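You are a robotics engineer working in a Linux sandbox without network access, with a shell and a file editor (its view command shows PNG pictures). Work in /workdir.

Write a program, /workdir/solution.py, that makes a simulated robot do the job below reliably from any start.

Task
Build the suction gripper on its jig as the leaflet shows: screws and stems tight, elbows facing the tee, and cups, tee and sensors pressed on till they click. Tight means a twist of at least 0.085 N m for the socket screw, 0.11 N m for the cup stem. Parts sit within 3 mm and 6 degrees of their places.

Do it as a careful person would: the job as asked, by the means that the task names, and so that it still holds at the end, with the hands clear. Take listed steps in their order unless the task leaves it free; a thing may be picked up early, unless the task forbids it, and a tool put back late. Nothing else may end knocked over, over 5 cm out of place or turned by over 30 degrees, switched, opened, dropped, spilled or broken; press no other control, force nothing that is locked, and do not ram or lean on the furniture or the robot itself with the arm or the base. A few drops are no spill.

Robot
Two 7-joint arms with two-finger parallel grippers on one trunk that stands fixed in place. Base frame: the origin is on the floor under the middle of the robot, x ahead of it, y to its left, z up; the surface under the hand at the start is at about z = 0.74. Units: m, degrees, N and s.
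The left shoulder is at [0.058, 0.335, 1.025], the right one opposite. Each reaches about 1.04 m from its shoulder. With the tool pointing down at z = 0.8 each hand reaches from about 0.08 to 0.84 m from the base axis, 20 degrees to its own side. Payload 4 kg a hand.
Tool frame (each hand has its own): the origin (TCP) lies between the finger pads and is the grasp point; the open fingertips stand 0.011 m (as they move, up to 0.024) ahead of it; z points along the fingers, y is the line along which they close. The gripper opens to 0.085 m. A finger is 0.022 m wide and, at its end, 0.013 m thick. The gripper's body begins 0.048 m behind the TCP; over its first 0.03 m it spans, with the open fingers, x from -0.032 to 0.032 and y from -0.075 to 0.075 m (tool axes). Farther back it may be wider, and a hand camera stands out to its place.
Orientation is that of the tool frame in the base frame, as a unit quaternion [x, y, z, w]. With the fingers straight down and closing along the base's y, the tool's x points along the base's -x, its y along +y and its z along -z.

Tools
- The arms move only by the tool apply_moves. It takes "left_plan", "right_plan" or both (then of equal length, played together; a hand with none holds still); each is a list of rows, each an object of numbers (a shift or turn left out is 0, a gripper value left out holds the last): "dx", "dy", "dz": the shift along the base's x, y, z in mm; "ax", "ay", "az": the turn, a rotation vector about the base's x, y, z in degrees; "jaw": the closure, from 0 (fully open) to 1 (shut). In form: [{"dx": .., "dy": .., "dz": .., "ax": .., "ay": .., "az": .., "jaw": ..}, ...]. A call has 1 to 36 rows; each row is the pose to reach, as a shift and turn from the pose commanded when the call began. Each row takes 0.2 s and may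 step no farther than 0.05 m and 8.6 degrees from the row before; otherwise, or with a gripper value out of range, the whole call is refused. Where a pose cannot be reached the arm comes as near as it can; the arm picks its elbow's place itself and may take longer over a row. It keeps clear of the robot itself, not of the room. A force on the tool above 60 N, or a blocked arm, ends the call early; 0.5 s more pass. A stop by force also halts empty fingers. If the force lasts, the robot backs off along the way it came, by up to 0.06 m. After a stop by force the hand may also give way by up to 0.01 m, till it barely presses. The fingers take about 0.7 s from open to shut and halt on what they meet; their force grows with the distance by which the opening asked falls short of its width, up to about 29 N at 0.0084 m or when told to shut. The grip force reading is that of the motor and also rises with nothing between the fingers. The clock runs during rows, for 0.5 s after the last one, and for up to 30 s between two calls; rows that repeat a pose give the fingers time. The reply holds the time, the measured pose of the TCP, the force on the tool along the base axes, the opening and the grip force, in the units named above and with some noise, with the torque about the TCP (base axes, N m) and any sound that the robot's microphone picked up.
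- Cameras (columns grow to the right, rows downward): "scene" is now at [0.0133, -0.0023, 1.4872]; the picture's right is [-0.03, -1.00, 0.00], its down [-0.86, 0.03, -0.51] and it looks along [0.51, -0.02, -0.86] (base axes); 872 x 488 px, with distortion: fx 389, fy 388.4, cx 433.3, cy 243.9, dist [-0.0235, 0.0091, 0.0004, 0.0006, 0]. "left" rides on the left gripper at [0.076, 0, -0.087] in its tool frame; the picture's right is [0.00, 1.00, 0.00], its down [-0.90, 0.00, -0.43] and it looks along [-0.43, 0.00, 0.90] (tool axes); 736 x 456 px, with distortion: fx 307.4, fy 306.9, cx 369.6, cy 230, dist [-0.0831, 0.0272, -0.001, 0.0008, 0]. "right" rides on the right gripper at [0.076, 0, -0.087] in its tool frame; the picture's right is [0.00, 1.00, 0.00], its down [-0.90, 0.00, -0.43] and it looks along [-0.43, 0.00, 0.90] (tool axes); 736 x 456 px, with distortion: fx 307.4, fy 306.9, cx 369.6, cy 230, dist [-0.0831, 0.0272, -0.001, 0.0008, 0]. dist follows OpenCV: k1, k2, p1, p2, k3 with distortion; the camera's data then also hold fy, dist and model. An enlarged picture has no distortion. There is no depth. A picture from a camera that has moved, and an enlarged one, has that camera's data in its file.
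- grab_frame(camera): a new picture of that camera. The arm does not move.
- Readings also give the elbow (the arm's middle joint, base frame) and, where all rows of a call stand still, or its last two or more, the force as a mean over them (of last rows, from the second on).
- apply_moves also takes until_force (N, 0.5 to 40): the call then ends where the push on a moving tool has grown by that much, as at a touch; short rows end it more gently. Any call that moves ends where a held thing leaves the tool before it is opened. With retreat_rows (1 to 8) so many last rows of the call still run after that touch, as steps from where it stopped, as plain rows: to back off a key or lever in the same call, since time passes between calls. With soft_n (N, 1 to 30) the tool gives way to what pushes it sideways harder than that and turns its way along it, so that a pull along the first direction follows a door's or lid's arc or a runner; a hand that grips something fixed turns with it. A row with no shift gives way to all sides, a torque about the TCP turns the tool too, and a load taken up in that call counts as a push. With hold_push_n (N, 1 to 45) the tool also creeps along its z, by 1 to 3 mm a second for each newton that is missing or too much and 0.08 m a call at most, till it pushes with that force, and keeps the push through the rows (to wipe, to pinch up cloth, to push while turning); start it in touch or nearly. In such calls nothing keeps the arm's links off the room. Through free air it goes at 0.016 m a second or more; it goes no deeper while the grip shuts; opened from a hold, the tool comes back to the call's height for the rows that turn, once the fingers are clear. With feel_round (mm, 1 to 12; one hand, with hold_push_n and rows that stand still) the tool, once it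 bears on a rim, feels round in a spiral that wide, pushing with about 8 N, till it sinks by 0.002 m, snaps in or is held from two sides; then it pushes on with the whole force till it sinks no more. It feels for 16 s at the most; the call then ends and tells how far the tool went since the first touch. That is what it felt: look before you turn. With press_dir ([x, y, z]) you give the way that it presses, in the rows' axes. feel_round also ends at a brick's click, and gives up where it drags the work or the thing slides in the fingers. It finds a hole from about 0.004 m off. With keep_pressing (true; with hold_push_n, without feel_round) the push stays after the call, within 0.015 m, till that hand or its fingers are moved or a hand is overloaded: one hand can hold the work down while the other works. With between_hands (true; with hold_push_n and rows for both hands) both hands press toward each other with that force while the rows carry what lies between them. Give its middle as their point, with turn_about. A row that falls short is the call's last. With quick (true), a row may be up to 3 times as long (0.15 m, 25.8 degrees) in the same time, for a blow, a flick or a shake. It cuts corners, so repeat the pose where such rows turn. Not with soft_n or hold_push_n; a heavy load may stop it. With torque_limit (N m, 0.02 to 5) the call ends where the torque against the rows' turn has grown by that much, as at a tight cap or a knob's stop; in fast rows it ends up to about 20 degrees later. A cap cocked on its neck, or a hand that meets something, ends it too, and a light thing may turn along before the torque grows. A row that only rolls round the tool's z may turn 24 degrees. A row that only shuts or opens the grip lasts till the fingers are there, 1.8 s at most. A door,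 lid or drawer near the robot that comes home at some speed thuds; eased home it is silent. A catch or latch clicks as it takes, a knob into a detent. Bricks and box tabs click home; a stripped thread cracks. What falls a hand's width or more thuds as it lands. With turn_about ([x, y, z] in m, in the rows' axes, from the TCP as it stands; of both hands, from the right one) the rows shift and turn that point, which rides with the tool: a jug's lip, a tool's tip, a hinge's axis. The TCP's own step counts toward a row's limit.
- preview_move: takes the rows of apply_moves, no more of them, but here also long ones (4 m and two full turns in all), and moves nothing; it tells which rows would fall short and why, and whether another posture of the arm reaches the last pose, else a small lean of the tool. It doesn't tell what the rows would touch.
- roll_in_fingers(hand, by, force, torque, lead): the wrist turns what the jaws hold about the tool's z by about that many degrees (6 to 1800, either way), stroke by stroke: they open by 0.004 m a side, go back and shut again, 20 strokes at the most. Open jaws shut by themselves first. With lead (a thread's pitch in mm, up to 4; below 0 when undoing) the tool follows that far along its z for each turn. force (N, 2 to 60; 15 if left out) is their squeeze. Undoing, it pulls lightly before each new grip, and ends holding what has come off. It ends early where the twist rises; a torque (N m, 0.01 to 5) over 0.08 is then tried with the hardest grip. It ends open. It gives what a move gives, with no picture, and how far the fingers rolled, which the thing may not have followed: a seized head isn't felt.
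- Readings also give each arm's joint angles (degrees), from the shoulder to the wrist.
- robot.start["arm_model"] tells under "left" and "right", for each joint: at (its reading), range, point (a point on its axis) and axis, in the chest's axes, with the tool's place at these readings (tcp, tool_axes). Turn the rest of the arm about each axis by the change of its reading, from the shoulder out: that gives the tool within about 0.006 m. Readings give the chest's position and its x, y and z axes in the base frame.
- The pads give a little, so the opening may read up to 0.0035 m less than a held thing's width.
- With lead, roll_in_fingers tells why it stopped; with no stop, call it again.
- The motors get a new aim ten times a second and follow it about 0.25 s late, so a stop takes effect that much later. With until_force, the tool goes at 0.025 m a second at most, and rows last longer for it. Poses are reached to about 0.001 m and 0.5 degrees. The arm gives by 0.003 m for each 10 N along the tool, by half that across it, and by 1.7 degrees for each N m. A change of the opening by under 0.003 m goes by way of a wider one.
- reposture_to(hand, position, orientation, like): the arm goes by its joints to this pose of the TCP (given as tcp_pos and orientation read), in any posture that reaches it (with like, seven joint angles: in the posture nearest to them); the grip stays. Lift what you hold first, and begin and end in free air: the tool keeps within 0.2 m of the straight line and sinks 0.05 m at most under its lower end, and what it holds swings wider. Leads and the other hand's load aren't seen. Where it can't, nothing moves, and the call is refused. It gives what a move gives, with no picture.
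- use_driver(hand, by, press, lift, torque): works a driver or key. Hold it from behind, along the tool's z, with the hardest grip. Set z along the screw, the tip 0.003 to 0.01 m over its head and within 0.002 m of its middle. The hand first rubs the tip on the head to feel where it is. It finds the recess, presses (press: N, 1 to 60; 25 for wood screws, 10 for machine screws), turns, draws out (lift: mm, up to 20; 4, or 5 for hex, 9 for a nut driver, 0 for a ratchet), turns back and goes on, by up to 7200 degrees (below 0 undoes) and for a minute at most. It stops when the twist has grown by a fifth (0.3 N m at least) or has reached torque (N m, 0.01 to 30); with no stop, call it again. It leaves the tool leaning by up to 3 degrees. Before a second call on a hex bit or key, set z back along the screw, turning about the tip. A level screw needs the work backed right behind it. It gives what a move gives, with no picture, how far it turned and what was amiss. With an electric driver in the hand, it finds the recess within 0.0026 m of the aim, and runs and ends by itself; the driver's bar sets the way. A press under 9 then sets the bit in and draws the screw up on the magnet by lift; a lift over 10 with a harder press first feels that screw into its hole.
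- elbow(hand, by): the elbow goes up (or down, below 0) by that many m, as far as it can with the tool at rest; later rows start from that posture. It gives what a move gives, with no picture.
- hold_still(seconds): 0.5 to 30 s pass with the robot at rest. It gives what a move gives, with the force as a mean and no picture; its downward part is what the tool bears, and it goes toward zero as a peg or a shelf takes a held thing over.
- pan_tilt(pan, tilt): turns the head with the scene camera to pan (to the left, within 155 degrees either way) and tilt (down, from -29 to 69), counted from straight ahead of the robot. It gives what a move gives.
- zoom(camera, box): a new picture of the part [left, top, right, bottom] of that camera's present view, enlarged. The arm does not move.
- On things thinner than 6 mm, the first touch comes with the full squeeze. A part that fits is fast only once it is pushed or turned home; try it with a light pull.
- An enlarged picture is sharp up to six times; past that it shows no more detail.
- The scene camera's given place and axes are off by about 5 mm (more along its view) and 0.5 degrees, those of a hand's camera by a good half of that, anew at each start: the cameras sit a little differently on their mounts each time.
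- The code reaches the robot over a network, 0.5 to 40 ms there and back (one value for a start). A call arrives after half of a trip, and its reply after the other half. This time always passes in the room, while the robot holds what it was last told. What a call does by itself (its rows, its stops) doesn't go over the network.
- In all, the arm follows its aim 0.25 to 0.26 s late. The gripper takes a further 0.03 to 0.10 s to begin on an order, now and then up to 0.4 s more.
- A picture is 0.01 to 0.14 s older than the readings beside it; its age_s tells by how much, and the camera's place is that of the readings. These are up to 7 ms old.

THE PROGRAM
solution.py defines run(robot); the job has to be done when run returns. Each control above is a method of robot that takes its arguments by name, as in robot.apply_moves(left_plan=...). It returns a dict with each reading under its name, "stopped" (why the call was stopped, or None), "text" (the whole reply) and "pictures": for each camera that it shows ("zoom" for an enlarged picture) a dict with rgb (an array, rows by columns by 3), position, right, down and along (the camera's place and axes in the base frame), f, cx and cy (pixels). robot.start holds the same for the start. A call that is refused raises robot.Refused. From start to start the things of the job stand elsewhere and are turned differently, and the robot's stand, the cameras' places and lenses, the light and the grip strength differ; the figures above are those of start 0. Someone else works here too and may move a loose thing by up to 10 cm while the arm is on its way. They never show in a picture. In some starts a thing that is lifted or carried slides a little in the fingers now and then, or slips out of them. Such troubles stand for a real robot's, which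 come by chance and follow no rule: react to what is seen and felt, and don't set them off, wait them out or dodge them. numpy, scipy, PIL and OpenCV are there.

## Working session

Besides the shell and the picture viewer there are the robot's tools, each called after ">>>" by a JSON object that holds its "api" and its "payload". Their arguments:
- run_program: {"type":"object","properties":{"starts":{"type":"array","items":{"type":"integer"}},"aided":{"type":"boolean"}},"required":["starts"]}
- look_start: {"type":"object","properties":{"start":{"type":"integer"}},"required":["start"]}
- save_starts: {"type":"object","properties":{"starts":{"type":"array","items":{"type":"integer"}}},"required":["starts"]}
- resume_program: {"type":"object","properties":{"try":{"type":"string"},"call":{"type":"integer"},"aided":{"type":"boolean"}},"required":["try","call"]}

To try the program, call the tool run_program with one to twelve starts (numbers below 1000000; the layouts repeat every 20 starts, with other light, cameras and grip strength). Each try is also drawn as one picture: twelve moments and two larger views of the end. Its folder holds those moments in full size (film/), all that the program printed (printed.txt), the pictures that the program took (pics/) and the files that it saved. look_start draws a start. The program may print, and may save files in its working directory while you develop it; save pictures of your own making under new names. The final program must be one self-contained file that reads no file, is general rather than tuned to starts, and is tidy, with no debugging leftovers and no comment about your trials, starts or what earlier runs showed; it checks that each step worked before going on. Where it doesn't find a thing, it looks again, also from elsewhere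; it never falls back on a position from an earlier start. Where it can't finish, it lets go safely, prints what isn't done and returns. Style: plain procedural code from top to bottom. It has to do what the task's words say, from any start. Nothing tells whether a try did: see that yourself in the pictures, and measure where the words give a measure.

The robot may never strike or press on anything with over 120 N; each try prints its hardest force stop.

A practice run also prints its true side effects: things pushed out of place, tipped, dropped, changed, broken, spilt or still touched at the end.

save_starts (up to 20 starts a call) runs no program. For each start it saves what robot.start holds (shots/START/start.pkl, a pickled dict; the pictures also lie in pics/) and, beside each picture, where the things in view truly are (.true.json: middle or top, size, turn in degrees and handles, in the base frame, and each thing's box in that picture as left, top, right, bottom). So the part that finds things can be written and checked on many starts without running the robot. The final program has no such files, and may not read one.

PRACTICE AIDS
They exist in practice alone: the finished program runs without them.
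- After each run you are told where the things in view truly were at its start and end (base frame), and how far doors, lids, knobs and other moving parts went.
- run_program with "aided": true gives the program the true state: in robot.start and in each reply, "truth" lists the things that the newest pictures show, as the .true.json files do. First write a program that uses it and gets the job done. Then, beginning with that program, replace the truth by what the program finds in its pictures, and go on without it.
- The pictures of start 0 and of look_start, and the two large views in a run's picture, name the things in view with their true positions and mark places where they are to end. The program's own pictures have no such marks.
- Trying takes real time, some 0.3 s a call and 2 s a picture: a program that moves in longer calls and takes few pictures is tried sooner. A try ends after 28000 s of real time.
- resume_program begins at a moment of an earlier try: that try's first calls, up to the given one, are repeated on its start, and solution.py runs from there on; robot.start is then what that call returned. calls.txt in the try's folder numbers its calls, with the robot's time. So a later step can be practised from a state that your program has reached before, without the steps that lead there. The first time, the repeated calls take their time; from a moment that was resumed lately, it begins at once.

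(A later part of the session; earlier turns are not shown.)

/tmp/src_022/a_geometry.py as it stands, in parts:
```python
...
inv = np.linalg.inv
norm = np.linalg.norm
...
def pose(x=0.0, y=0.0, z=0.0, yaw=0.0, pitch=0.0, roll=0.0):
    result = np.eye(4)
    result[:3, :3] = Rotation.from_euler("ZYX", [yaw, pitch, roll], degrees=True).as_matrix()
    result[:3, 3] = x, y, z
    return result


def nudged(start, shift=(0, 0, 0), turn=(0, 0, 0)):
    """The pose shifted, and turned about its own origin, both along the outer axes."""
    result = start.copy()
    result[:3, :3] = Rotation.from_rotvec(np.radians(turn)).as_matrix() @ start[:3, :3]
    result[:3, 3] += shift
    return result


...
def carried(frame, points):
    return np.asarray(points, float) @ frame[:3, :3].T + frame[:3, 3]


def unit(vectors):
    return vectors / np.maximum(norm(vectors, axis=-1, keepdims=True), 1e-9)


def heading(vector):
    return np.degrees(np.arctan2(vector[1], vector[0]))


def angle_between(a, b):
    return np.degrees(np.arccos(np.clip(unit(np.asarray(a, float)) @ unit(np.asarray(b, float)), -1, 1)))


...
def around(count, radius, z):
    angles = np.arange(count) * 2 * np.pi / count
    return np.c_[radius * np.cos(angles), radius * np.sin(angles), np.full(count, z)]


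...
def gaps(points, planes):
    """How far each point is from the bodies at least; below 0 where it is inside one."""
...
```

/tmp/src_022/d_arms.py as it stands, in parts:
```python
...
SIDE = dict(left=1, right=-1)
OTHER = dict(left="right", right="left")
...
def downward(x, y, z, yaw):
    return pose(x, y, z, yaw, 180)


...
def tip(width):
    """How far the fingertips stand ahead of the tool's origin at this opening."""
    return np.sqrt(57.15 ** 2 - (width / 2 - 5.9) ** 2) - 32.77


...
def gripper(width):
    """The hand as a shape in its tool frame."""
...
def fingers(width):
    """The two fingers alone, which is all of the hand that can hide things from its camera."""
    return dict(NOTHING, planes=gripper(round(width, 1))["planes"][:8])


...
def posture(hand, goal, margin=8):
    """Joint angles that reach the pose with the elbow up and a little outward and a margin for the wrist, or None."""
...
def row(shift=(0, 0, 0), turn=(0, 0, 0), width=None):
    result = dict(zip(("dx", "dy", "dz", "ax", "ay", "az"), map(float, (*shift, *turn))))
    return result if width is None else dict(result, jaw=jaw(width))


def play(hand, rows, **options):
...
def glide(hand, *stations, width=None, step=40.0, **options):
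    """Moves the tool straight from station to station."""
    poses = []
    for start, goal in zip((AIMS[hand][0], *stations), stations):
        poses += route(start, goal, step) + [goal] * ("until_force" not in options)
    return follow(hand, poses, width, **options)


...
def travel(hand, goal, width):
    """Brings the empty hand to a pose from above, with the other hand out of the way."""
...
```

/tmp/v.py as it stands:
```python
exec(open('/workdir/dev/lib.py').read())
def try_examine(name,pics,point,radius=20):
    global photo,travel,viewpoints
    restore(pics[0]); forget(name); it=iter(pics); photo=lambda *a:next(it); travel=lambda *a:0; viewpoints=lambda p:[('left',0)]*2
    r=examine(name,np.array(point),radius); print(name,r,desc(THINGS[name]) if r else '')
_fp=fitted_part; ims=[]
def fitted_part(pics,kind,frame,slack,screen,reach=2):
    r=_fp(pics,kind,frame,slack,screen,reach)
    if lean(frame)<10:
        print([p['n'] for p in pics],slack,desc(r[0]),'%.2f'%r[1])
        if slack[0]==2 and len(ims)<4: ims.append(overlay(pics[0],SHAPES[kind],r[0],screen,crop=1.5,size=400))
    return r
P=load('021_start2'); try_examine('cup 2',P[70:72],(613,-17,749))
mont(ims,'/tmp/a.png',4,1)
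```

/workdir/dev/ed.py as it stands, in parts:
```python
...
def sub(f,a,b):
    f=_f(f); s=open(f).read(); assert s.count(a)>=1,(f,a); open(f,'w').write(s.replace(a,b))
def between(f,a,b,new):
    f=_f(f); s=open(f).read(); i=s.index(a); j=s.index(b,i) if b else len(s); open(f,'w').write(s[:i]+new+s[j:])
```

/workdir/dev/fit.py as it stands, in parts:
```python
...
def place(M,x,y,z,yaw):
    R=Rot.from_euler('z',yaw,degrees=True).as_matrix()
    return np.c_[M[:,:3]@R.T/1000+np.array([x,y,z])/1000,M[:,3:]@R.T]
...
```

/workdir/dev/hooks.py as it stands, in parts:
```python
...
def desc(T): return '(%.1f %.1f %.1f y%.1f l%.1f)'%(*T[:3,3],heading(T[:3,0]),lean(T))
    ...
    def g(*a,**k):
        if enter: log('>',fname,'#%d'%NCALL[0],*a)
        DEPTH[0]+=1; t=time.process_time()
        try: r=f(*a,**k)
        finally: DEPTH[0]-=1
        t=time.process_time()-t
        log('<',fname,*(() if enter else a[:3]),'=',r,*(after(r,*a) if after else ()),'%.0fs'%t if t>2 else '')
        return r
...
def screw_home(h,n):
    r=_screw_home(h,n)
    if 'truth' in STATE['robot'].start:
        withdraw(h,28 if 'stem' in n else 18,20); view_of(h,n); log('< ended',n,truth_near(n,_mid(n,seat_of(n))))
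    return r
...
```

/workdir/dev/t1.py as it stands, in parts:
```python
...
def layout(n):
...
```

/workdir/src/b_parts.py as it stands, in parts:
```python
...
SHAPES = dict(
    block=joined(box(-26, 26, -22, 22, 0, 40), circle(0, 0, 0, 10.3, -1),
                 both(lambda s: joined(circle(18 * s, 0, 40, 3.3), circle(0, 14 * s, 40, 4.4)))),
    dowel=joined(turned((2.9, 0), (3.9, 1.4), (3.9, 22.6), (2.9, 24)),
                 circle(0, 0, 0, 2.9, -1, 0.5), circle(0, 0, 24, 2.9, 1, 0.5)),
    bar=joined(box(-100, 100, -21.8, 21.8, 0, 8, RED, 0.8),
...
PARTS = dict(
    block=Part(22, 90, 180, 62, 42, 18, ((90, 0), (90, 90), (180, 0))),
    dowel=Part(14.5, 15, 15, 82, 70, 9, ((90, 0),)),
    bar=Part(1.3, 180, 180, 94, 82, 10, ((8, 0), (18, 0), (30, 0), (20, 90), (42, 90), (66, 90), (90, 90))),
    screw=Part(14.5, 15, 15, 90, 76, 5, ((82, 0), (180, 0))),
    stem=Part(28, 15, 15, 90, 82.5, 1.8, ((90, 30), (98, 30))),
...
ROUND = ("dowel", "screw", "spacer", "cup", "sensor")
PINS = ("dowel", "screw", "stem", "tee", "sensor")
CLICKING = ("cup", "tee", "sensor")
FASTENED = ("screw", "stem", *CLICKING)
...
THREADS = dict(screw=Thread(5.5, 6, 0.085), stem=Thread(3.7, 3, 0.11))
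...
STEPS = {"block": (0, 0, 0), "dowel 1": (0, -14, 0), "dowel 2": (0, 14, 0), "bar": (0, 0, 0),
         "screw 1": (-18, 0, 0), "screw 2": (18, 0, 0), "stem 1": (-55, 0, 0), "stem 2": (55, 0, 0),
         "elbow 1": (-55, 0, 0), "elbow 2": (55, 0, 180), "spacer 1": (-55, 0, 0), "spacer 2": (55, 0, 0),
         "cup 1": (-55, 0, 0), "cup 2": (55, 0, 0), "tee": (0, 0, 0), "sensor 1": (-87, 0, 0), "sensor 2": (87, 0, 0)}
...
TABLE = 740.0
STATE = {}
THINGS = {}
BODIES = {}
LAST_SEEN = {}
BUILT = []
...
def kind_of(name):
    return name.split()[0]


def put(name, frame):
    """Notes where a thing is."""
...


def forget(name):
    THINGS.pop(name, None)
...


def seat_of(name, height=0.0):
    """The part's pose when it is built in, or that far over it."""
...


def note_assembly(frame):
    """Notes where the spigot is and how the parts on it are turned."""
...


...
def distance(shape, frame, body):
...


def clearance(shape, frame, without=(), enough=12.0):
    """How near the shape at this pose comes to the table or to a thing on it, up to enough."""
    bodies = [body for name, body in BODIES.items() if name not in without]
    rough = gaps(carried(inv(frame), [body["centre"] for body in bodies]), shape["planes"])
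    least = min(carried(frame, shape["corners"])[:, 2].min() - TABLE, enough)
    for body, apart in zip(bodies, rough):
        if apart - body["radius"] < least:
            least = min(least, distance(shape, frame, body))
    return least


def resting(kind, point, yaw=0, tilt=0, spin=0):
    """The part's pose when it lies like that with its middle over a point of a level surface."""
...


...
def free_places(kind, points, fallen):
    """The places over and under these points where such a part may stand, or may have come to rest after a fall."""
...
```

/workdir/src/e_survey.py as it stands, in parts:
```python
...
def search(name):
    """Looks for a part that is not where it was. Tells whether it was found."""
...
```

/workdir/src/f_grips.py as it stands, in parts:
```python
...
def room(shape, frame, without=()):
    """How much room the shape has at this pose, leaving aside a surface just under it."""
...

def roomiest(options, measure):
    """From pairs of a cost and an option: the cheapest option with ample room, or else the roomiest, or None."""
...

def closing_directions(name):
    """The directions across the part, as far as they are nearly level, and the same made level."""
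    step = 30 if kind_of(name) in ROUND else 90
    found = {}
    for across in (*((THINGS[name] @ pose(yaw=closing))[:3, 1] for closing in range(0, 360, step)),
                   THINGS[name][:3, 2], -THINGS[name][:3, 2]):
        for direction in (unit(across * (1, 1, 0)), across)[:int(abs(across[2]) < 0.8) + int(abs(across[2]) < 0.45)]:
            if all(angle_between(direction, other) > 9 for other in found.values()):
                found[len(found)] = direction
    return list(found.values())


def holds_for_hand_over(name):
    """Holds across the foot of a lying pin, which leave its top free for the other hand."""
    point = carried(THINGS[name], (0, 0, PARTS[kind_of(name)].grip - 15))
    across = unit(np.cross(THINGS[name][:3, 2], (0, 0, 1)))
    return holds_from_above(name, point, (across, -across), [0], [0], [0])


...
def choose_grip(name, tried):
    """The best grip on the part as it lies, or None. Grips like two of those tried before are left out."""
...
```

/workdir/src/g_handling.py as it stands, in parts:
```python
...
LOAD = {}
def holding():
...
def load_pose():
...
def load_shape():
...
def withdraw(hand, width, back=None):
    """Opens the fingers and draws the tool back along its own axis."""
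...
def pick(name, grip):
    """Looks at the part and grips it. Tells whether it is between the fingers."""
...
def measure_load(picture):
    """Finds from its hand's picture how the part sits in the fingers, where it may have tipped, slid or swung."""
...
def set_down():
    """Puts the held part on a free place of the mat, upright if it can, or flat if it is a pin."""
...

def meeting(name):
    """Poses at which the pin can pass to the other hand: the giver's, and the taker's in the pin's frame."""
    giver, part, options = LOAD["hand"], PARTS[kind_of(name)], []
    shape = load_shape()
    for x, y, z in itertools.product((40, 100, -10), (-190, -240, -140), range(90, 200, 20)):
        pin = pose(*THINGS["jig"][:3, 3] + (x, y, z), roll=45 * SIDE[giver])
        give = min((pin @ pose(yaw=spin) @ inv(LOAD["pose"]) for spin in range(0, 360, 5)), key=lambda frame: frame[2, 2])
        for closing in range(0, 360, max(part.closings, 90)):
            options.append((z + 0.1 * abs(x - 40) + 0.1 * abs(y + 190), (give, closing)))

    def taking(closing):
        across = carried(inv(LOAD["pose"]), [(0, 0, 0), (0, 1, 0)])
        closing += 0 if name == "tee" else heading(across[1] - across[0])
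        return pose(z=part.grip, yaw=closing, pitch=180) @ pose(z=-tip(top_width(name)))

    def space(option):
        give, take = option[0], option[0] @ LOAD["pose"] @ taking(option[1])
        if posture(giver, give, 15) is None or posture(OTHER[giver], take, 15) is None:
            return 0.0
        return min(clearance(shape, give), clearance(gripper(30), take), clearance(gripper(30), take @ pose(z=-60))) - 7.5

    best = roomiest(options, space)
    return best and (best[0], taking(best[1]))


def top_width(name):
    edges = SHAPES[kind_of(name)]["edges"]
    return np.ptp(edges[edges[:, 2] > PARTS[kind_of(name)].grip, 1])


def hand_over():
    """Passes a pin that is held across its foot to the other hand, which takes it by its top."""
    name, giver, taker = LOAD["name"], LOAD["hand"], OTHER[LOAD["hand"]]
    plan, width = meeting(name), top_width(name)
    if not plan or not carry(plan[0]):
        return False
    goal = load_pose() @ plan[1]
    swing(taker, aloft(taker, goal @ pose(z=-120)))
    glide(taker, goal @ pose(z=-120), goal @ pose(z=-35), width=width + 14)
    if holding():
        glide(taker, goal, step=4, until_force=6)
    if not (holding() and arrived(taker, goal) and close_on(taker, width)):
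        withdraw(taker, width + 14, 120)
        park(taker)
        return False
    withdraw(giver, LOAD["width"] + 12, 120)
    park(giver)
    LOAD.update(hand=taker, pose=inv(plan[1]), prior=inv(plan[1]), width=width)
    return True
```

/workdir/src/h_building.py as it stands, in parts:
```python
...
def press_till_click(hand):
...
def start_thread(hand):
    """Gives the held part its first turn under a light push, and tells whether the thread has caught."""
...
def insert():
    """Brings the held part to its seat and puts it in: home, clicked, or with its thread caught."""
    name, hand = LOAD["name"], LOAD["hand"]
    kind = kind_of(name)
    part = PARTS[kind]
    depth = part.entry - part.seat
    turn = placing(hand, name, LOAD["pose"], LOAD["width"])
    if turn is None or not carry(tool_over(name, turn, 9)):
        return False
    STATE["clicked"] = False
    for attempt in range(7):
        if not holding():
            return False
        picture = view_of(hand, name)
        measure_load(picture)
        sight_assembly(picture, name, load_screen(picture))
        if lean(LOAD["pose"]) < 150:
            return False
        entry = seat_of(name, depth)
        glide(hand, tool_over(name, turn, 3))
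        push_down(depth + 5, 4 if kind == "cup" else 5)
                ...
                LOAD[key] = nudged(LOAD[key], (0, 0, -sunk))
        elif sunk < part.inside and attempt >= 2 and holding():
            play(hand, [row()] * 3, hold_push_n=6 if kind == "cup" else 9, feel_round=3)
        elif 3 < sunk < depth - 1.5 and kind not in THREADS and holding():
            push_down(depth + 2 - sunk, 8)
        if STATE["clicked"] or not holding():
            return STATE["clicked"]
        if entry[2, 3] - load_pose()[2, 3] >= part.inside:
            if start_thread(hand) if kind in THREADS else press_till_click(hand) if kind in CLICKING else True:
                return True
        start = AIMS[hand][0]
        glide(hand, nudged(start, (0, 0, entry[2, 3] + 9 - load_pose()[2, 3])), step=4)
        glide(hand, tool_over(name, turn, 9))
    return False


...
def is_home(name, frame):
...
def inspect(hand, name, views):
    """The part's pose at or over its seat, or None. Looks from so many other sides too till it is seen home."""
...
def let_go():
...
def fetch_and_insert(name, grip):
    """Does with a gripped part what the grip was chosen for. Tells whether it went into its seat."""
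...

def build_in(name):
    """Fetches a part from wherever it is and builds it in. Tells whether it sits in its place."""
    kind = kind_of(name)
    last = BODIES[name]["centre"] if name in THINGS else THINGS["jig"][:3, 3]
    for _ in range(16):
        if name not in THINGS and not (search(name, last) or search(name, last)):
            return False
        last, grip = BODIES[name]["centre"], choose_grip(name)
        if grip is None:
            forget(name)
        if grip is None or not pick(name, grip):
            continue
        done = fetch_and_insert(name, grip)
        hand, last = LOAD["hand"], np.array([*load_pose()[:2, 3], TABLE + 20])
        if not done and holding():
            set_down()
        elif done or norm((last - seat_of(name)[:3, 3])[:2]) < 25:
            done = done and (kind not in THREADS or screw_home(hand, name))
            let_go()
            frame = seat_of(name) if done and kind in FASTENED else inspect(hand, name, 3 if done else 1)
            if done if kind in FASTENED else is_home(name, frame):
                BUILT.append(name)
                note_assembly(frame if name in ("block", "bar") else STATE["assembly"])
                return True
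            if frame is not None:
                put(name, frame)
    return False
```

```bash
cd /workdir && cat dev/hooks.py dev/main.py dev/mk.sh dev/ed.py dev/lib.py dev/t1.py dev/ev.py dev/sl.sh dev/v.py dev/t10.py; ls runs dev; nproc
```

```text
# ---- dev hooks
import pickle,sys,time,traceback
OUT=open('out.txt','w',buffering=1); DEPTH=[0]; NPIC=[0]; CAP=[2400]; TAG=['']
def desc(T): return '(%.1f %.1f %.1f y%.1f l%.1f)'%(*T[:3,3],heading(T[:3,0]),lean(T))
def short(v):
    if isinstance(v,np.ndarray): return desc(v) if v.shape==(4,4) else str(np.round(v,1).tolist()) if v.size<8 else 'arr'
    if isinstance(v,(float,np.floating)): return '%.2f'%v
    if isinstance(v,dict): return 'pic%d'%v['n'] if 'n' in v else '.'
    if isinstance(v,(list,tuple)): return '['+' '.join(short(x) for x in v[:6])+']'
    return str(v)
def log(*a): print('%6.1f'%STATE.get('reading',{}).get('clock',0),' '*DEPTH[0]+' '.join(x if isinstance(x,str) else short(x) for x in a),file=OUT)
_photo=photo; _act=act; NCALL=[0]
def act(control,**kw):
    r=_act(control,**kw); NCALL[0]+=1
    if r.get('clock',0)>CAP[0]: raise RuntimeError('dev time cap')
    if control=='zoom': STATE['raw']=camera_pose(r['pictures']['zoom'])
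    if 'truth' in r and control in('zoom','grab_frame'): STATE['truth']=r['truth']
    heard=[l for l in r['text'].splitlines() if 'heard' in l]
    if control!='zoom' and (r['stopped'] or heard or 'hold_push_n' in kw):
        h=kw.get('hand') or ('left' if 'left_plan' in kw else 'right')
        log('! #%d'%NCALL[0],h,measured(h),'F',reading(h,'wrist_force'),'op',opening(h),*heard,str(r['stopped'] or '').replace('the force on the tool changed by as much as was asked','force').replace('; the commanded pose is now the measured','')[:110],str({k:round(float(v),1) for k,v in kw.items() if k in('hold_push_n','feel_round')} or ''))
    return r
def photo(camera,point=None,span=None):
    p=_photo(camera,point,span)
    q={k:v for k,v in p.items() if k!='rgb'}; q['png']=cv2.imencode('.jpg',p['rgb'],[cv2.IMWRITE_JPEG_QUALITY,97])[1]
    q.update(raw=STATE['raw'],tag=TAG[0] or sys._getframe(1).f_code.co_name,point=point,truth=STATE.get('truth'),reading={k:v for k,v in STATE['reading'].items() if k not in('pictures','truth','text')},mount=MOUNTS[camera].copy(),scene_mount=MOUNTS['scene'].copy(),
      things=dict(THINGS),load=dict(LOAD),built=list(BUILT),assembly=STATE.get('assembly'),n=NPIC[0],call=NCALL[0])
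    with open('pics.pkl','ab') as f: pickle.dump(q,f)
    p['n']=NPIC[0]; NPIC[0]+=1
    return p
def truth_near(name,point):
    word={'dowel':'pin'}.get(kind_of(name),kind_of(name))
    c=[t for t in STATE.get('truth') or [] if t['name'].endswith(word)]
    if not c: return ''
    t=min(c,key=lambda t:norm(np.array(t['centre'])*1000-point))
    return 'TRUE %s y%s t%s'%(short(np.array(t['centre'])*1000-point),t['yaw'],t['tilt'])
def traced(fname,enter=True,after=None):
    f=globals()[fname]
    def g(*a,**k):
        if enter: log('>',fname,'#%d'%NCALL[0],*a)
        DEPTH[0]+=1; t=time.process_time()
        try: r=f(*a,**k)
        finally: DEPTH[0]-=1
        t=time.process_time()-t
        log('<',fname,*(() if enter else a[:3]),'=',r,*(after(r,*a) if after else ()),'%.0fs'%t if t>2 else '')
        return r
    globals()[fname]=g
def _mid(name,T): return carried(T,middle(SHAPES[kind_of(name)]))
def _where(name): return (THINGS[name],truth_near(name,BODIES[name]['centre'])) if name in THINGS else ()
for n in 'survey build_in search hand_over set_down insert tighten run_down'.split(): traced(n)
_screw_home=screw_home
def screw_home(h,n):
    r=_screw_home(h,n)
    if 'truth' in STATE['robot'].start:
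        withdraw(h,28 if 'stem' in n else 18,20); view_of(h,n); log('< ended',n,truth_near(n,_mid(n,seat_of(n))))
    return r
for n in 'calibrate find_fixture measure_fixture choose_grip pick carry is_fast start_thread press_till_click inspect sight_assembly askew pinch'.split(): traced(n,False)
traced('look',False,lambda r,h,n:_where(n)); traced('examine',True,lambda r,n,*a:_where(n))
traced('find_loose_parts',False,lambda r,p:[x for n in THINGS if n not in TRAY_SLOTS for x in ('\n          ',n,THINGS[n])])
traced('measure_load',False,lambda r,p,t:(LOAD['pose'],'prior',LOAD['prior'],truth_near(LOAD['name'],_mid(LOAD['name'],load_pose()))))
traced('seen_on_assembly',False,lambda r,p,n:('seat',seat_of(n),truth_near(n,_mid(n,seat_of(n)))))
traced('push_down',False,lambda r,*a:('foot',load_pose()))
_twist=twist
def twist(h,a):
    r=_twist(h,a); log('twist',r,'yaw',tool_yaw(tool(h)),'op',opening(h)); return r
_fitted=fitted; _best=best_match; _sight=sightings
def fitted(pictures,*a,**k):
    r=_fitted(pictures,*a,**k)
    who=sys._getframe(1).f_code.co_name
    if who not in('fitted_part','matched'): log('  fit',who,pictures,'share',r[1])
    return r
def best_match(*a,**k):
    r=_best(*a,**k); who=sys._getframe(1).f_code.co_name
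    if who in('seen_on_assembly',): log('  fit match',who,r[1])
    return r
def sightings(kind,pictures,*a,**k):
    r=_sight(kind,pictures,*a,**k)
    if sys._getframe(1).f_code.co_name!='find_loose_parts': log('  sightings',pictures,*[x for s,f in r for x in (s,f)])
    return r
_matched=matched
def matched(p,*a):
    r=_matched(p,*a); log('  fit matched',p,r[0],r[1]); return r

_run=run
def run(robot):
    try: _run(robot)
    except Exception:
        traceback.print_exc(file=OUT); print("STOPPED BY", repr(sys.exc_info()[1]))
    log('end', *BUILT)
#!/bin/sh
cd /workdir; cat $(ls src/[a-z]_*.py) dev/hooks.py ${1:-dev/main.py} > solution.py; python3 -m py_compile solution.py
import os; os.chdir('/workdir')
def _f(f): return [ 'src/'+x for x in os.listdir('src') if x.startswith(f+'_')][0] if len(f)==1 else f
def sub(f,a,b):
    f=_f(f); s=open(f).read(); assert s.count(a)>=1,(f,a); open(f,'w').write(s.replace(a,b))
def between(f,a,b,new):
    f=_f(f); s=open(f).read(); i=s.index(a); j=s.index(b,i) if b else len(s); open(f,'w').write(s[:i]+new+s[j:])
import sys,pickle,glob,json,time
sys.path.insert(0,'/workdir/dev')
from mont import mont
for _f in sorted(glob.glob('/workdir/src/[a-z]_*.py')): exec(compile(open(_f).read(),_f,'exec'))
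np.set_printoptions(suppress=True,precision=2,linewidth=170)
def oldpic(entry):
    import fit as F
    q=F.corr(entry); c=np.eye(4); c[:3,:3]=np.stack([q['right'],q['down'],q['along']],1); c[:3,3]=q['position']*1000
    return dict(rgb=q['rgb'],camera=c,f=q['f'],centre=np.array([q['cx'],q['cy']]))
def overlay(pic,shape,frame,screen=NOTHING,im=None,col=(255,0,255),crop=None,size=None):
    im=pic['rgb'].copy() if im is None else im
    e=outline(shape,frame,pic['camera'][:3,3],screen,1500); px=drawn(pic,e,frame)[0] if len(e) else np.zeros((0,2))
    k=1;o=np.zeros(2)
    if crop:
        c=project(pic,carried(frame,shape['corners'])); m=(c.min(0)+c.max(0))/2; half=np.ptp(c,axis=0).max()/2*crop; k=size/2/half; o=m-half
        im=cv2.warpAffine(im,np.array([[k,0,-o[0]*k],[0,k,-o[1]*k]]),(size,size),flags=cv2.INTER_CUBIC)
    for u,v in (px-o)*k:
        if abs(u)<5000 and abs(v)<5000: cv2.circle(im,(int(round(u*16)),int(round(v*16))),14,col,-1,cv2.LINE_AA,4)
    return im
def label(im,t):
    im=np.ascontiguousarray(im); cv2.putText(im,t,(3,14),0,0.45,(0,0,0),3); cv2.putText(im,t,(3,14),0,0.45,(255,255,0),1); return im
def desc(T): return '(%.1f %.1f %.1f) yaw %.1f lean %.1f'%(*T[:3,3],heading(T[:3,0]),lean(T))
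def load(run):
    run=sorted(glob.glob('/workdir/runs/'+run) or glob.glob('/workdir/runs/'+run+'*'))[0] if not run.startswith('/') else run
    out=[]
    with open(run+'/pics.pkl','rb') as f:
        while True:
            try: q=pickle.load(f)
            except EOFError: break
            q['rgb']=cv2.imdecode(q.pop('png'),1); out.append(q)
    return out
class FakeRobot:
    class Refused(Exception): pass
    start={'arm_model':pickle.load(open('/workdir/runs/016_start0/arm.pkl','rb')),'chest position':[0.0006,0.0002,1.0254],'pictures':pickle.load(open('/workdir/shots/0/start.pkl','rb'))['pictures']}
STATE['robot']=FakeRobot()
def restore(p):
    THINGS.clear();BODIES.clear();LOAD.clear();BUILT[:]=p['built'];LOAD.update(p['load'])
    for n,T in p['things'].items(): put(n,T)
    STATE['assembly']=p['assembly'];STATE['reading']=p['reading'];MOUNTS[p['source']]=p['mount']
    if 'jig' in THINGS: STATE["views"] = [THINGS["jig"][:3, 3] + (55, y, 0) for y in (-270, 0, 270)]
exec(open('/workdir/dev/lib.py').read())
import os
def layout(n):
    THINGS.clear();BODIES.clear();BUILT.clear()
    T=json.load(open('shots/%d/pics/000_scene.true.json'%n)); T=T if isinstance(T,list) else T['things']
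    if n<12:
        f='/tmp/lay%d.pkl'%n
        if not os.path.exists(f):
            P=load('017_start%d'%n); wide,near=P[4],P[5]
            find_fixture("jig", near, (450, 0), range(60, 121, 5), 260, 6)
            find_fixture("tray", near, THINGS["jig"][:2, 3] + (40, 230), range(-44, 45, 4), 150, 6)
            find_fixture("leaflet", wide, THINGS["jig"][:2, 3] + (270, 0), range(-30, 31, 3), 220, 8)
            pickle.dump(dict(THINGS),open(f,'wb'))
        for k,v in pickle.load(open(f,'rb')).items(): put(k,v)
    STATE["views"] = [THINGS["jig"][:3, 3] + (55, y, 0) for y in (-270, 0, 270)]
    note_assembly(THINGS['jig']); put("neighbour", pose(*THINGS["jig"][:3, 3]))
    for name, slot in TRAY_SLOTS.items(): put(name, THINGS["tray"] @ pose(*slot))
    for name in STEPS:
        if name in TRAY_SLOTS: continue
        c=[x for x in T if x['name'].endswith(kind_of(name))]; i=int(name[-1])-1 if name[-1].isdigit() else 0
        if i>=len(c): continue
        x=c[i]; put(name,resting(kind_of(name),(x['centre'][0]*1000,x['centre'][1]*1000,x['foot_top_z'][0]*1000),x['yaw']))
    if 'bar' in THINGS: put('rest',at_height(THINGS['bar'],TABLE))
if __name__=='__main__' and len(sys.argv)>1:
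  for n in map(int,sys.argv[1:]):
    layout(n); out=[]
    for name in STEPS:
        if name in THINGS:
            g=choose_grip(name)
            if g is None: out.append('%s NONE %s'%(name,desc(THINGS[name])))
            elif g.use!='build in' or room_for(name,g)<4 or g.spare<14: out.append('%s:%s %s w%.1f s%d r%.1f %s'%(name,g.use[0],g.hand[0],g.width,g.spare,room_for(name,g),desc(THINGS[name])))
        BUILT.append(name); put(name,seat_of(name))
    print(n,desc(THINGS['jig']),' | '.join(out))
# per-run evaluation from the aided log
import sys,re,glob
for run in sorted(glob.glob('/workdir/runs/'+sys.argv[1]+'*'),key=lambda r:int(r.split('start')[-1])):
    L=open(run+'/out.txt').read().splitlines(); out=[]; name=None; y0=None; t0=0; ev=[]
    def flush(t):
        if name: out.append('%s:%d%s'%(name.replace(' ','')[:2]+name[-1]*name[-1].isdigit(),t-t0,'['+','.join(ev)+']' if ev else ''))
    t=0
    for l in L:
        try: t=float(l[:6])
        except ValueError: pass
        m=re.search(r'> build_in #\d+ (.*)',l)
        if m: flush(t); name=m.group(1).strip(); t0=t; ev=[]; n=0
        if '< askew' in l and name: flush(t); name=None
        m=re.search(r'< askew (.*) = (\S+)',l)
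        if m: out.append('ask %s=%s'%(m.group(1)[:2],m.group(2)))
        if '< measure_load' in l:
            n+=1; m=re.search(r'TRUE .* y(\S+) t',l); y0=float(m.group(1)) if m else None
        if '< insert' in l:
            if n>1: ev.append('%dtries'%n)
            if 'False' in l: ev.append('insF')
            n=0
        for k,v in (('left the tool','LEFT'),('< look.*False','lookF'),('> search','search'),('< examine = False','exF'),('> hand_over','ho'),('< hand_over = False','hoF'),('> set_down','sd'),('tighten = False','TIGHTF'),('choose_grip.*= None','gripNone'),('feel_round','feel'),('start_thread.*False','threadF'),('till_click.*False','clickF'),('seen_on_assembly.*= None','unseen'),('sight_assembly.*= False','noasm'),('thud','thud'),('crack','CRACK'),('blocked|60 N','BLOCK'),('< pick.*False','pickF')):
            if re.search(k,l):
                m=re.match(v+r'(\d*)$',ev[-1]) if ev else None
                if m: ev[-1]=v+str(int(m.group(1) or 1)+1)
                else: ev.append(v)
        m=re.search(r'< ended (screw|stem) .*TRUE .* y(\S+) t',l)
        if m and y0 is not None: ev.append('%d°'%((y0-float(m.group(2))+(180 if m.group(1)=='stem' else 0))%360-(180 if m.group(1)=='stem' else 0))); y0=None
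    flush(t)
    print(run.split('/')[-1],'%ds'%t,' '.join(out),'|',open(run+'/printed.txt').read().strip().splitlines()[-1][:200])
#!/bin/sh
# compact log: dev/sl.sh RUN [from_t] [to_t]
python3 - "$@" <<'PY'
import sys,re,glob
f=sorted(glob.glob('/workdir/runs/'+sys.argv[1]) or glob.glob('/workdir/runs/'+sys.argv[1]+'*'))[0]+'/out.txt'
a=float(sys.argv[2]) if len(sys.argv)>2 else 0; b=float(sys.argv[3]) if len(sys.argv)>3 else 1e9
drop=re.compile(sys.argv[4] if len(sys.argv)>4 else '^$'); tw=[]; t=0
for l in open(f):
    try: t=float(l[:6])
    except ValueError: pass
    if not a<=t<=b or drop.search(l): continue
    if ' twist ' in l[:20]:
        w=l.split(); tw.append('%d'%round(float(w[2])*100)); continue
    if tw: print('        tw',' '.join(tw)); tw=[]
    l=re.sub(r'stopped in row \d+ \(\w+ hand\): ','',l.rstrip()); l=re.sub(r'; the commanded.*| by the amount asked.*','',l)
    l=re.sub(r'\[(build in|set down|hand over) (\w+) \(.*?\) ',r'[\1 \2 ',l) if '< pick' in l else l
    print(re.sub(' +',' ',l.replace(' l180.0','').replace(' l0.0',''))[:200])
PY
# view pics: dev/v.py RUN 'i j k' [cols] [scale] [o: overlay]
import sys; sys.path.insert(0,'/workdir/dev')
from lib import *
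P=load(sys.argv[1]); ims=[]
for i in map(int,sys.argv[2].split()):
    p=P[i]; restore(p); im=p['rgb'].copy()
    if len(sys.argv)>5:
        for n,T in THINGS.items():
            if n not in('neighbour','leaflet'): im=overlay(p,SHAPES[kind_of(n)],T,others(T[:3,3],100,[n]),im)
        if LOAD and p['source']==LOAD['hand'] and p['opening']<LOAD['width']+2: im=overlay(p,SHAPES[kind_of(LOAD['name'])],p['tool']@LOAD['pose'],im=im,col=(0,255,255))
    s=float(sys.argv[4]) if len(sys.argv)>4 else 1
    ims.append(label(cv2.resize(im,(int(736*s),int(456*s)),interpolation=cv2.INTER_AREA),'%d %s'%(i,p['tag'])))
c=int(sys.argv[3]) if len(sys.argv)>3 else 2
while len(ims)%c: ims.append(ims[0]*0)
cv2.imwrite('/workdir/v.png',np.vstack([np.hstack(ims[i:i+c]) for i in range(0,len(ims),c)])[...,::-1])
# measure_load vs truth on first views (cached)
import sys,os; sys.path.insert(0,'/workdir/dev')
from lib import *
if not os.path.exists('/tmp/loads.pkl'):
    S=[]
    for run in sorted(glob.glob('/workdir/runs/02[12]*')):
        P=load(run)
        for i,p in enumerate(P):
            L=p['load']
            if p['tag']!='view_of' or not L or p['opening']>L['width']+2 or P[i-1]['tag']=='view_of' or p['source']!=L['hand']: continue
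            k=kind_of(L['name']); c=carried(p['tool']@L['pose'],middle(SHAPES[k]))
            ts=[t for t in p['truth'] if t['name'].endswith({'dowel':'pin'}.get(k,k)) and norm(np.array(t['centre'])*1000-c)<14]
            p['t']=ts[0] if ts else None; p['run']=run[-11:]; S.append(p)
    pickle.dump(S,open('/tmp/loads.pkl','wb'))
S=pickle.load(open('/tmp/loads.pkl','rb')); D=collections.defaultdict(list)
for p in S:
    restore(p); k=kind_of(LOAD['name'])
    if len(sys.argv)>1 and k not in sys.argv[1:]: continue
    before=LOAD['pose']; measure_load(dict(p),True)
    if p['t'] is None: print(p['run'],p['n'],k,np.round(LOAD['pose'][:3,3]-before[:3,3],1)); continue
    t=carried(inv(p['tool']),np.array(p['t']['centre'])*1000)
    e0,e1=(t-carried(T,middle(SHAPES[k])) for T in(before,LOAD['pose']))
    D[k].append(np.r_[e0,e1])
    if abs(e1[0])>1.6 or abs(e1[2])>2: print(p['run'],p['n'],k,'prior err',np.round(e0,1),'err',np.round(e1,1),'tilt',p['t']['tilt'],'%.1f'%(180-lean(LOAD['pose'])))
for k,v in D.items(): v=np.array(v); print('%-7s'%k,len(v),'prior mean',np.round(v[:,:3].mean(0),2),'sd',np.round(v[:,:3].std(0),2),'| meas mean',np.round(v[:,3:].mean(0),2),'sd',np.round(v[:,3:].std(0),2))
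dev:
an1.py
an2.py
an3.py
an4.py
an5.py
an6.py
an7.py
an8.py
an9.py
base.py
ed.py
ev.py
fin.py
fit.py
hooks.py
lib.py
main.py
mk.sh
mont.py
p18.py
probe.py
refine.py
show.py
sl.sh
t1.py
t10.py
t11.py
t2.py
t3.py
t4.py
t5.py
t6.py
t7.py
t8.py
t9.py
tr.py
tw.py
v.py

runs:
001_start0
003_start0
004_start0
005_start0
006_start0
007_start0
008_start0
009_start0
010_start0
011_start0
012_start1
012_start2
012_start3
012_start4
012_start5
012_start6
012_start7
012_start8
013_start0
014_start0
015_start0
016_start0
017_start0
017_start1
017_start10
017_start11
017_start2
017_start3
017_start4
017_start5
017_start6
017_start7
017_start8
017_start9
018_start0
019_start0
020_start0
021_start1
021_start2
021_start3
022_start10
022_start11
022_start12
022_start13
022_start14
022_start15
022_start4
022_start5
022_start6
022_start7
022_start8
022_start9
2
```

```bash
cd /workdir && cat > /tmp/e1.py <<'EOF'
exec(open('/workdir/dev/ed.py').read())
between('f','def closing_directions','def holds_for_hand_over','''def closing_directions(name):
    """The directions across or along the part that are nearly level, each also made quite level."""
    own = [*around(12 if kind_of(name) in ROUND else 4, 1, 0), (0, 0, 1), (0, 0, -1)] @ THINGS[name][:3, :3].T
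    found = []
    for direction in (*unit(own[abs(own[:, 2]) < 0.8] * (1, 1, 0)), *own[abs(own[:, 2]) < 0.45]):
        if all(angle_between(direction, other) > 9 for other in found):
            found.append(direction)
    return found


''')
between('g','def meeting(name)','def hand_over','''def top_width(name):
    edges = SHAPES[kind_of(name)]["edges"]
    return np.ptp(edges[edges[:, 2] > PARTS[kind_of(name)].grip, 1])


def room_to_meet(give, take):
    giver, hand_open = LOAD["hand"], gripper(30)
    take = give @ LOAD["pose"] @ take
    if posture(giver, give, 15) is None or posture(OTHER[giver], take, 15) is None:
        return 0.0
    return min(clearance(load_shape(), give), clearance(hand_open, take), clearance(hand_open, take @ pose(z=-60))) - 7.5


def meeting(name):
    """Poses at which the pin can pass to the other hand: the giver's, and the taker's in the pin's frame."""
    part, options = PARTS[kind_of(name)], []
    gripped = 0 if name == "tee" else heading(LOAD["pose"][1, :3])
    for x, y, z in itertools.product((40, 100, -10), (-190, -240, -140), range(90, 200, 20)):
        pin = pose(*THINGS["jig"][:3, 3] + (x, y, z), roll=45 * SIDE[LOAD["hand"]])
        give = min((pin @ pose(yaw=spin) @ inv(LOAD["pose"]) for spin in range(0, 360, 5)), key=lambda frame: frame[2, 2])
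        for closing in range(0, 360, max(part.closings, 90)):
            take = pose(z=part.grip, yaw=gripped + closing, pitch=180) @ pose(z=-tip(top_width(name)))
            options.append((z + 0.1 * abs(x - 40) + 0.1 * abs(y + 190), (give, take)))
    return roomiest(options, lambda poses: room_to_meet(*poses))


''')
sub('g','def top_width(name):','''def drag(name):
    """Draws a part that offers no grip toward free space, with the shut fingertips on its top, and forgets its place."""
    shape, frame, centre = SHAPES[kind_of(name)], THINGS[name], BODIES[name]["centre"]
    shift = max(around(16, 35, 0), key=lambda shift: sum(
        clearance(shape, nudged(frame, shift * part), [name], 30, table=False) for part in (0.2, 0.6, 1)))
    above = centre + np.outer(np.arange(60), (0, 0, 1))
    top = above[np.argmax(gaps(above, BODIES[name]["planes"]) > 0)]
    options = [(abs(yaw) - SIDE[hand] * top[1], (hand, downward(*top + (0, 0, tip(0)), yaw)))
               for hand in HANDS for yaw in range(-180, 180, 30)]
    best = roomiest(options, lambda option: posture(*option) is not None and min(
        room(gripper(0), nudged(option[1], way), [name]) for way in (0, shift, (0, 0, 60))))
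    forget(name)
    if best and travel(best[0], nudged(best[1], (0, 0, 30)), 0):
        hand, goal = best
        glide(hand, nudged(goal, (0, 0, -4)), step=3, until_force=3)
        play(hand, [row(shift * part) for part in np.linspace(0, 1, 14)], hold_push_n=5)
        withdraw(hand, 0.1)


def top_width(name):''')
sub('b','''def clearance(shape, frame, without=(), enough=12.0):''','''def clearance(shape, frame, without=(), enough=12.0, table=True):''')
sub('b','''least = min(carried(frame, shape["corners"])[:, 2].min() - TABLE, enough)''','''least = min(carried(frame, shape["corners"])[:, 2].min() - TABLE, enough) if table else enough''')
between('h','def build_in(name)',None,'''def bring_home(name, grip):
    """Goes on with a gripped part till it has left the fingers. Tells whether it then sits in its place."""
    kind, done = kind_of(name), fetch_and_insert(name, grip)
    hand = LOAD["hand"]
    LAST_SEEN[name] = np.array([*load_pose()[:2, 3], TABLE + 20])
    if not done and holding():
        set_down()
        return False
    if not done and norm((load_pose() - seat_of(name))[:2, 3]) > 25:
        return False
    done = done and (kind not in THREADS or screw_home(hand, name))
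    let_go()
    if done and kind in FASTENED:
        return True
    frame = inspect(hand, name, 3 if done else 1)
    if frame is not None:
        put(name, frame)
    return kind not in FASTENED and is_home(name, frame)


def build_in(name):
    """Fetches a part from wherever it is and builds it in. Tells whether it sits in its place."""
    tried = []
    for _ in range(24):
        if name not in THINGS and not (search(name) or search(name)):
            return False
        grip = choose_grip(name, tried)
        if grip is None:
            drag(name)
            tried.clear()
            continue
        tried.append(grip)
        if pick(name, grip) and bring_home(name, grip):
            BUILT.append(name)
            note_assembly(THINGS[name] if name in ("block", "bar") else STATE["assembly"])
            return True
    return False
''')
sub('h','''    STATE["clicked"] = False
    for attempt in range(7):
        if not holding():
            return False''','''    STATE["clicked"], presses = False, 0
    for attempt in range(7):
        if not holding() or presses == 2:
            return False''')
sub('h','''            if start_thread(hand) if kind in THREADS else press_till_click(hand) if kind in CLICKING else True:
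                return True
''','''            if kind not in FASTENED or (start_thread(hand) if kind in THREADS else press_till_click(hand)):
                return True
            presses += kind in CLICKING
''')
sub('dev/hooks.py','lambda r,p,t:','lambda r,p:')
sub('dev/hooks.py',"'survey build_in search hand_over","'survey build_in search drag hand_over")
sub('dev/t1.py','choose_grip(name)','choose_grip(name,[])')
sub('dev/t10.py','measure_load(dict(p),True)','measure_load(dict(p))')
sub('dev/ev.py',"('> search','search'),","('> search','search'),('> drag','DRAG'),('FORCED','F!'),")
EOF
python3 /tmp/e1.py && dev/mk.sh && time python3 dev/t1.py 0 1 2 3 4 5 6 7 8 9 10 11
```

```text
0 (398.7 50.1 740.0) yaw 90.0 lean 0.0 elbow 1:s l w31.4 s14 r4.5 (317.2 34.0 740.0) yaw 118.0 lean 0.0
1 (458.7 -92.7 740.0) yaw 90.3 lean 0.0 
2 (411.0 -4.8 740.0) yaw 90.3 lean 0.0 elbow 1:s r w17.7 s14 r4.5 (382.5 -139.1 740.0) yaw -121.0 lean 0.0
3 (513.0 46.9 740.0) yaw 90.4 lean 0.0 
4 (412.8 48.8 740.0) yaw 90.2 lean 0.0 
5 (465.4 -0.4 740.0) yaw 90.4 lean 0.0 
6 (460.0 3.2 740.0) yaw 90.0 lean 0.0 
7 (457.9 9.1 740.0) yaw 90.1 lean 0.0 spacer 2:s r w15.8 s14 r4.3 (472.0 -132.0 740.0) yaw 36.0 lean 0.0
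8 (362.4 -49.7 740.0) yaw 89.9 lean 0.0 bar:b l w43.6 s14 r2.2 (469.0 -66.0 756.0) yaw -95.0 lean 0.0
9 (450.8 -54.4 740.0) yaw 89.8 lean 0.0 spacer 2:s r w15.8 s14 r4.5 (462.0 -193.0 740.0) yaw 98.0 lean 0.0
10 (351.9 51.9 740.0) yaw 90.2 lean 0.0 
11 (413.1 -2.0 740.0) yaw 90.6 lean 0.0 elbow 1:b l w31.4 s7 r4.5 (495.5 -75.3 740.0) yaw -77.0 lean 0.0
real	0m28.529s
user	0m28.410s
sys	0m0.120s
```

```bash
cd /workdir && cat > dev/t12.py <<'EOF'
# no-grip statistics for random fallen poses
import sys
args=sys.argv[1:]; sys.argv=sys.argv[:1]
exec(open('/workdir/dev/t1.py').read())
rng=np.random.default_rng(int(args[0])); names=args[2:] or list(STEPS)
names=[n.replace('_',' ') for n in names]
C=collections.defaultdict(collections.Counter); bad=[]
t0=time.time()
while time.time()-t0<float(args[1]):
    n=int(rng.integers(12)); name=names[rng.integers(len(names))]; layout(n); kind=kind_of(name)
    if name not in THINGS: continue
    for o in STEPS:
        if o==name: break
        BUILT.append(o); put(o,seat_of(o))
    src=BODIES[name]['centre']; forget(name)
    for _ in range(200):
        p=src+(seat_of(name)[:3,3]-src)*rng.random()+np.r_[rng.normal(0,30,2),0]
        pl=free_places(kind,p[None],True)
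        if kind=='bar': pl=pl[1:]
        if not len(pl): continue
        ways=[(0,0),*[w for w in PARTS[kind].fallen if kind!='bar' or w==(90,90)]]; w=ways[rng.integers(len(ways))]
        if kind in PINS and rng.random()<.8: w=ways[1]
        T=resting(kind,pl[0]+(0,0,.3),rng.uniform(0,360),*w)
        if clearance(SHAPES[kind],nudged(T,(0,0,1)))>0.2: break
    else: continue
    if rng.random()<.5 and pl[0][2]<741:
        d=around(36,1,0)[rng.integers(36)]
        for _ in range(60):
            if clearance(SHAPES[kind],nudged(T,d+(0,0,1)))<0.3: break
            T=nudged(T,d)
    put(name,T); t=time.time(); g=choose_grip(name,[]); t=time.time()-t
    C[kind][g.use if g else 'NONE']+=1; C[kind]['maxt']=max(C[kind]['maxt'],int(t))
    if g is None: print(n,name,w,desc(inv(THINGS['jig'])@T),'near',[o for o in BODIES if o!=name and distance(SHAPES[kind],T,BODIES[o])<15],flush=True)
for k,v in C.items(): print(k,dict(v))
EOF
(python3 dev/t12.py 1 400 > /tmp/a.txt 2>&1 &) ; python3 dev/t12.py 2 400 bar block > /tmp/b.txt 2>&1; sleep 20; cat /tmp/a.txt /tmp/b.txt
```

```text
3 screw 1 (82, 0) (46.8 22.2 19.1) yaw -17.1 lean 82.0 near ['jig']
7 spacer 2 (90, 0) (29.0 9.7 24.2) yaw 161.4 lean 90.0 near ['jig', 'block']
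3 dowel 2 (90, 0) (43.8 6.3 20.2) yaw 179.6 lean 90.0 near ['jig', 'block']
10 cup 2 (0, 0) (-31.0 18.5 16.3) yaw -6.7 lean 0.0 near ['jig', 'block']
7 stem 1 (90, 30) (0.4 -34.3 24.7) yaw 129.4 lean 90.0 near ['jig', 'block']
9 dowel 2 (90, 0) (114.6 -0.1 4.2) yaw 51.5 lean 90.0 near ['jig', 'tray']
10 elbow 2 (0, 0) (-69.4 -84.3 0.3) yaw 62.1 lean 0.0 near ['jig', 'cup 1']
0 sensor 1 (0, 0) (-35.2 -5.6 16.3) yaw -175.4 lean 0.0 near ['jig', 'screw 1', 'stem 1', 'block', 'bar']
9 cup 1 (0, 0) (-32.2 12.4 16.3) yaw -153.7 lean 0.0 near ['jig', 'block']
0 dowel 1 (90, 0) (25.3 -30.4 20.2) yaw 89.4 lean 90.0 near ['jig', 'block']
10 cup 2 (180, 0) (24.2 13.7 34.1) yaw 177.5 lean 180.0 near ['jig', 'block']
4 sensor 1 (90, 0) (43.2 5.0 22.2) yaw 153.2 lean 90.0 near ['jig', 'block']
8 screw 2 (82, 0) (-46.2 25.5 19.1) yaw 49.5 lean 82.0 near ['jig', 'block']
4 spacer 2 (90, 0) (-73.0 -142.5 8.2) yaw 68.9 lean 90.0 near ['rest']
7 dowel 1 (0, 0) (99.2 32.1 0.3) yaw 128.0 lean 0.0 near ['jig', 'tray']
8 screw 1 (82, 0) (63.6 4.4 19.1) yaw 171.6 lean 82.0 near ['jig']
5 spacer 2 (90, 0) (34.2 6.0 24.2) yaw -69.9 lean 90.0 near ['jig', 'block']
7 stem 1 (90, 30) (40.5 -3.1 24.7) yaw -61.6 lean 90.0 near ['jig', 'block']
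11 screw 2 (82, 0) (127.8 67.8 3.1) yaw -94.4 lean 82.0 near ['jig', 'tray']
7 spacer 2 (90, 0) (35.4 -15.7 24.2) yaw 72.8 lean 90.0 near ['jig', 'block']
7 screw 1 (82, 0) (54.9 -18.1 19.1) yaw -9.1 lean 82.0 near ['jig']
10 elbow 2 (0, 0) (-83.2 -71.5 0.3) yaw -43.6 lean 0.0 near ['jig', 'cup 1']
3 spacer 1 (90, 0) (-52.9 1.5 24.2) yaw -18.8 lean 90.0 near ['jig', 'block']
8 stem 1 (0, 0) (-31.8 20.4 16.3) yaw 131.6 lean 0.0 near ['jig', 'block']
0 screw 1 (82, 0) (102.9 14.5 3.1) yaw -98.6 lean 82.0 near ['jig', 'tray']
7 dowel 2 (90, 0) (27.4 15.9 20.2) yaw -97.2 lean 90.0 near ['jig', 'block']
11 screw 1 (82, 0) (-17.5 -52.2 19.1) yaw 62.9 lean 82.0 near ['jig', 'block']
8 dowel 2 (90, 0) (159.9 -55.1 4.2) yaw -123.6 lean 90.0 near ['tray']
10 dowel 1 (90, 0) (-13.3 -16.9 20.2) yaw -0.2 lean 90.0 near ['jig', 'block']
3 screw 1 (82, 0) (149.6 17.6 3.1) yaw -50.6 lean 82.0 near ['tray']
1 stem 2 (98, 30) (57.7 3.5 27.4) yaw -51.8 lean 98.0 near ['jig', 'block']
1 screw 2 (82, 0) (116.3 48.4 3.1) yaw -172.6 lean 82.0 near ['jig']
9 dowel 1 (90, 0) (143.9 26.9 4.2) yaw 140.4 lean 90.0 near ['tray']
9 stem 2 (90, 30) (173.5 -47.8 22.7) yaw 147.6 lean 90.0 near ['tray', 'sensor 1', 'tee']
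8 spacer 1 (90, 0) (-102.1 -15.8 8.2) yaw -123.6 lean 90.0 near ['jig', 'cup 2']
7 screw 2 (82, 0) (93.3 5.2 19.1) yaw 155.2 lean 82.0 near ['jig']
elbow {'set down': 19, 'maxt': 4, 'build in': 8, 'NONE': 2}
screw {'NONE': 10, 'maxt': 9, 'hand over': 8, 'set down': 14, 'build in': 2}
block {'set down': 11, 'maxt': 0, 'build in': 7}
stem {'hand over': 13, 'maxt': 5, 'set down': 21, 'NONE': 5, 'build in': 1}
spacer {'NONE': 6, 'maxt': 15, 'build in': 5, 'set down': 17}
bar {'set down': 16, 'maxt': 1}
tee {'hand over': 4, 'maxt': 2, 'set down': 4, 'build in': 1}
dowel {'build in': 2, 'maxt': 11, 'NONE': 8, 'hand over': 7, 'set down': 13}
sensor {'set down': 17, 'maxt': 20, 'hand over': 4, 'NONE': 2}
cup {'NONE': 3, 'maxt': 22, 'set down': 22, 'build in': 2}
10 block (180, 0) (-93.4 -115.2 40.3) yaw 13.1 lean 180.0 near ['bar', 'cup 1', 'rest']
bar {'set down': 670, 'maxt': 0, 'build in': 38}
block {'build in': 148, 'maxt': 4, 'set down': 461, 'NONE': 1}
```

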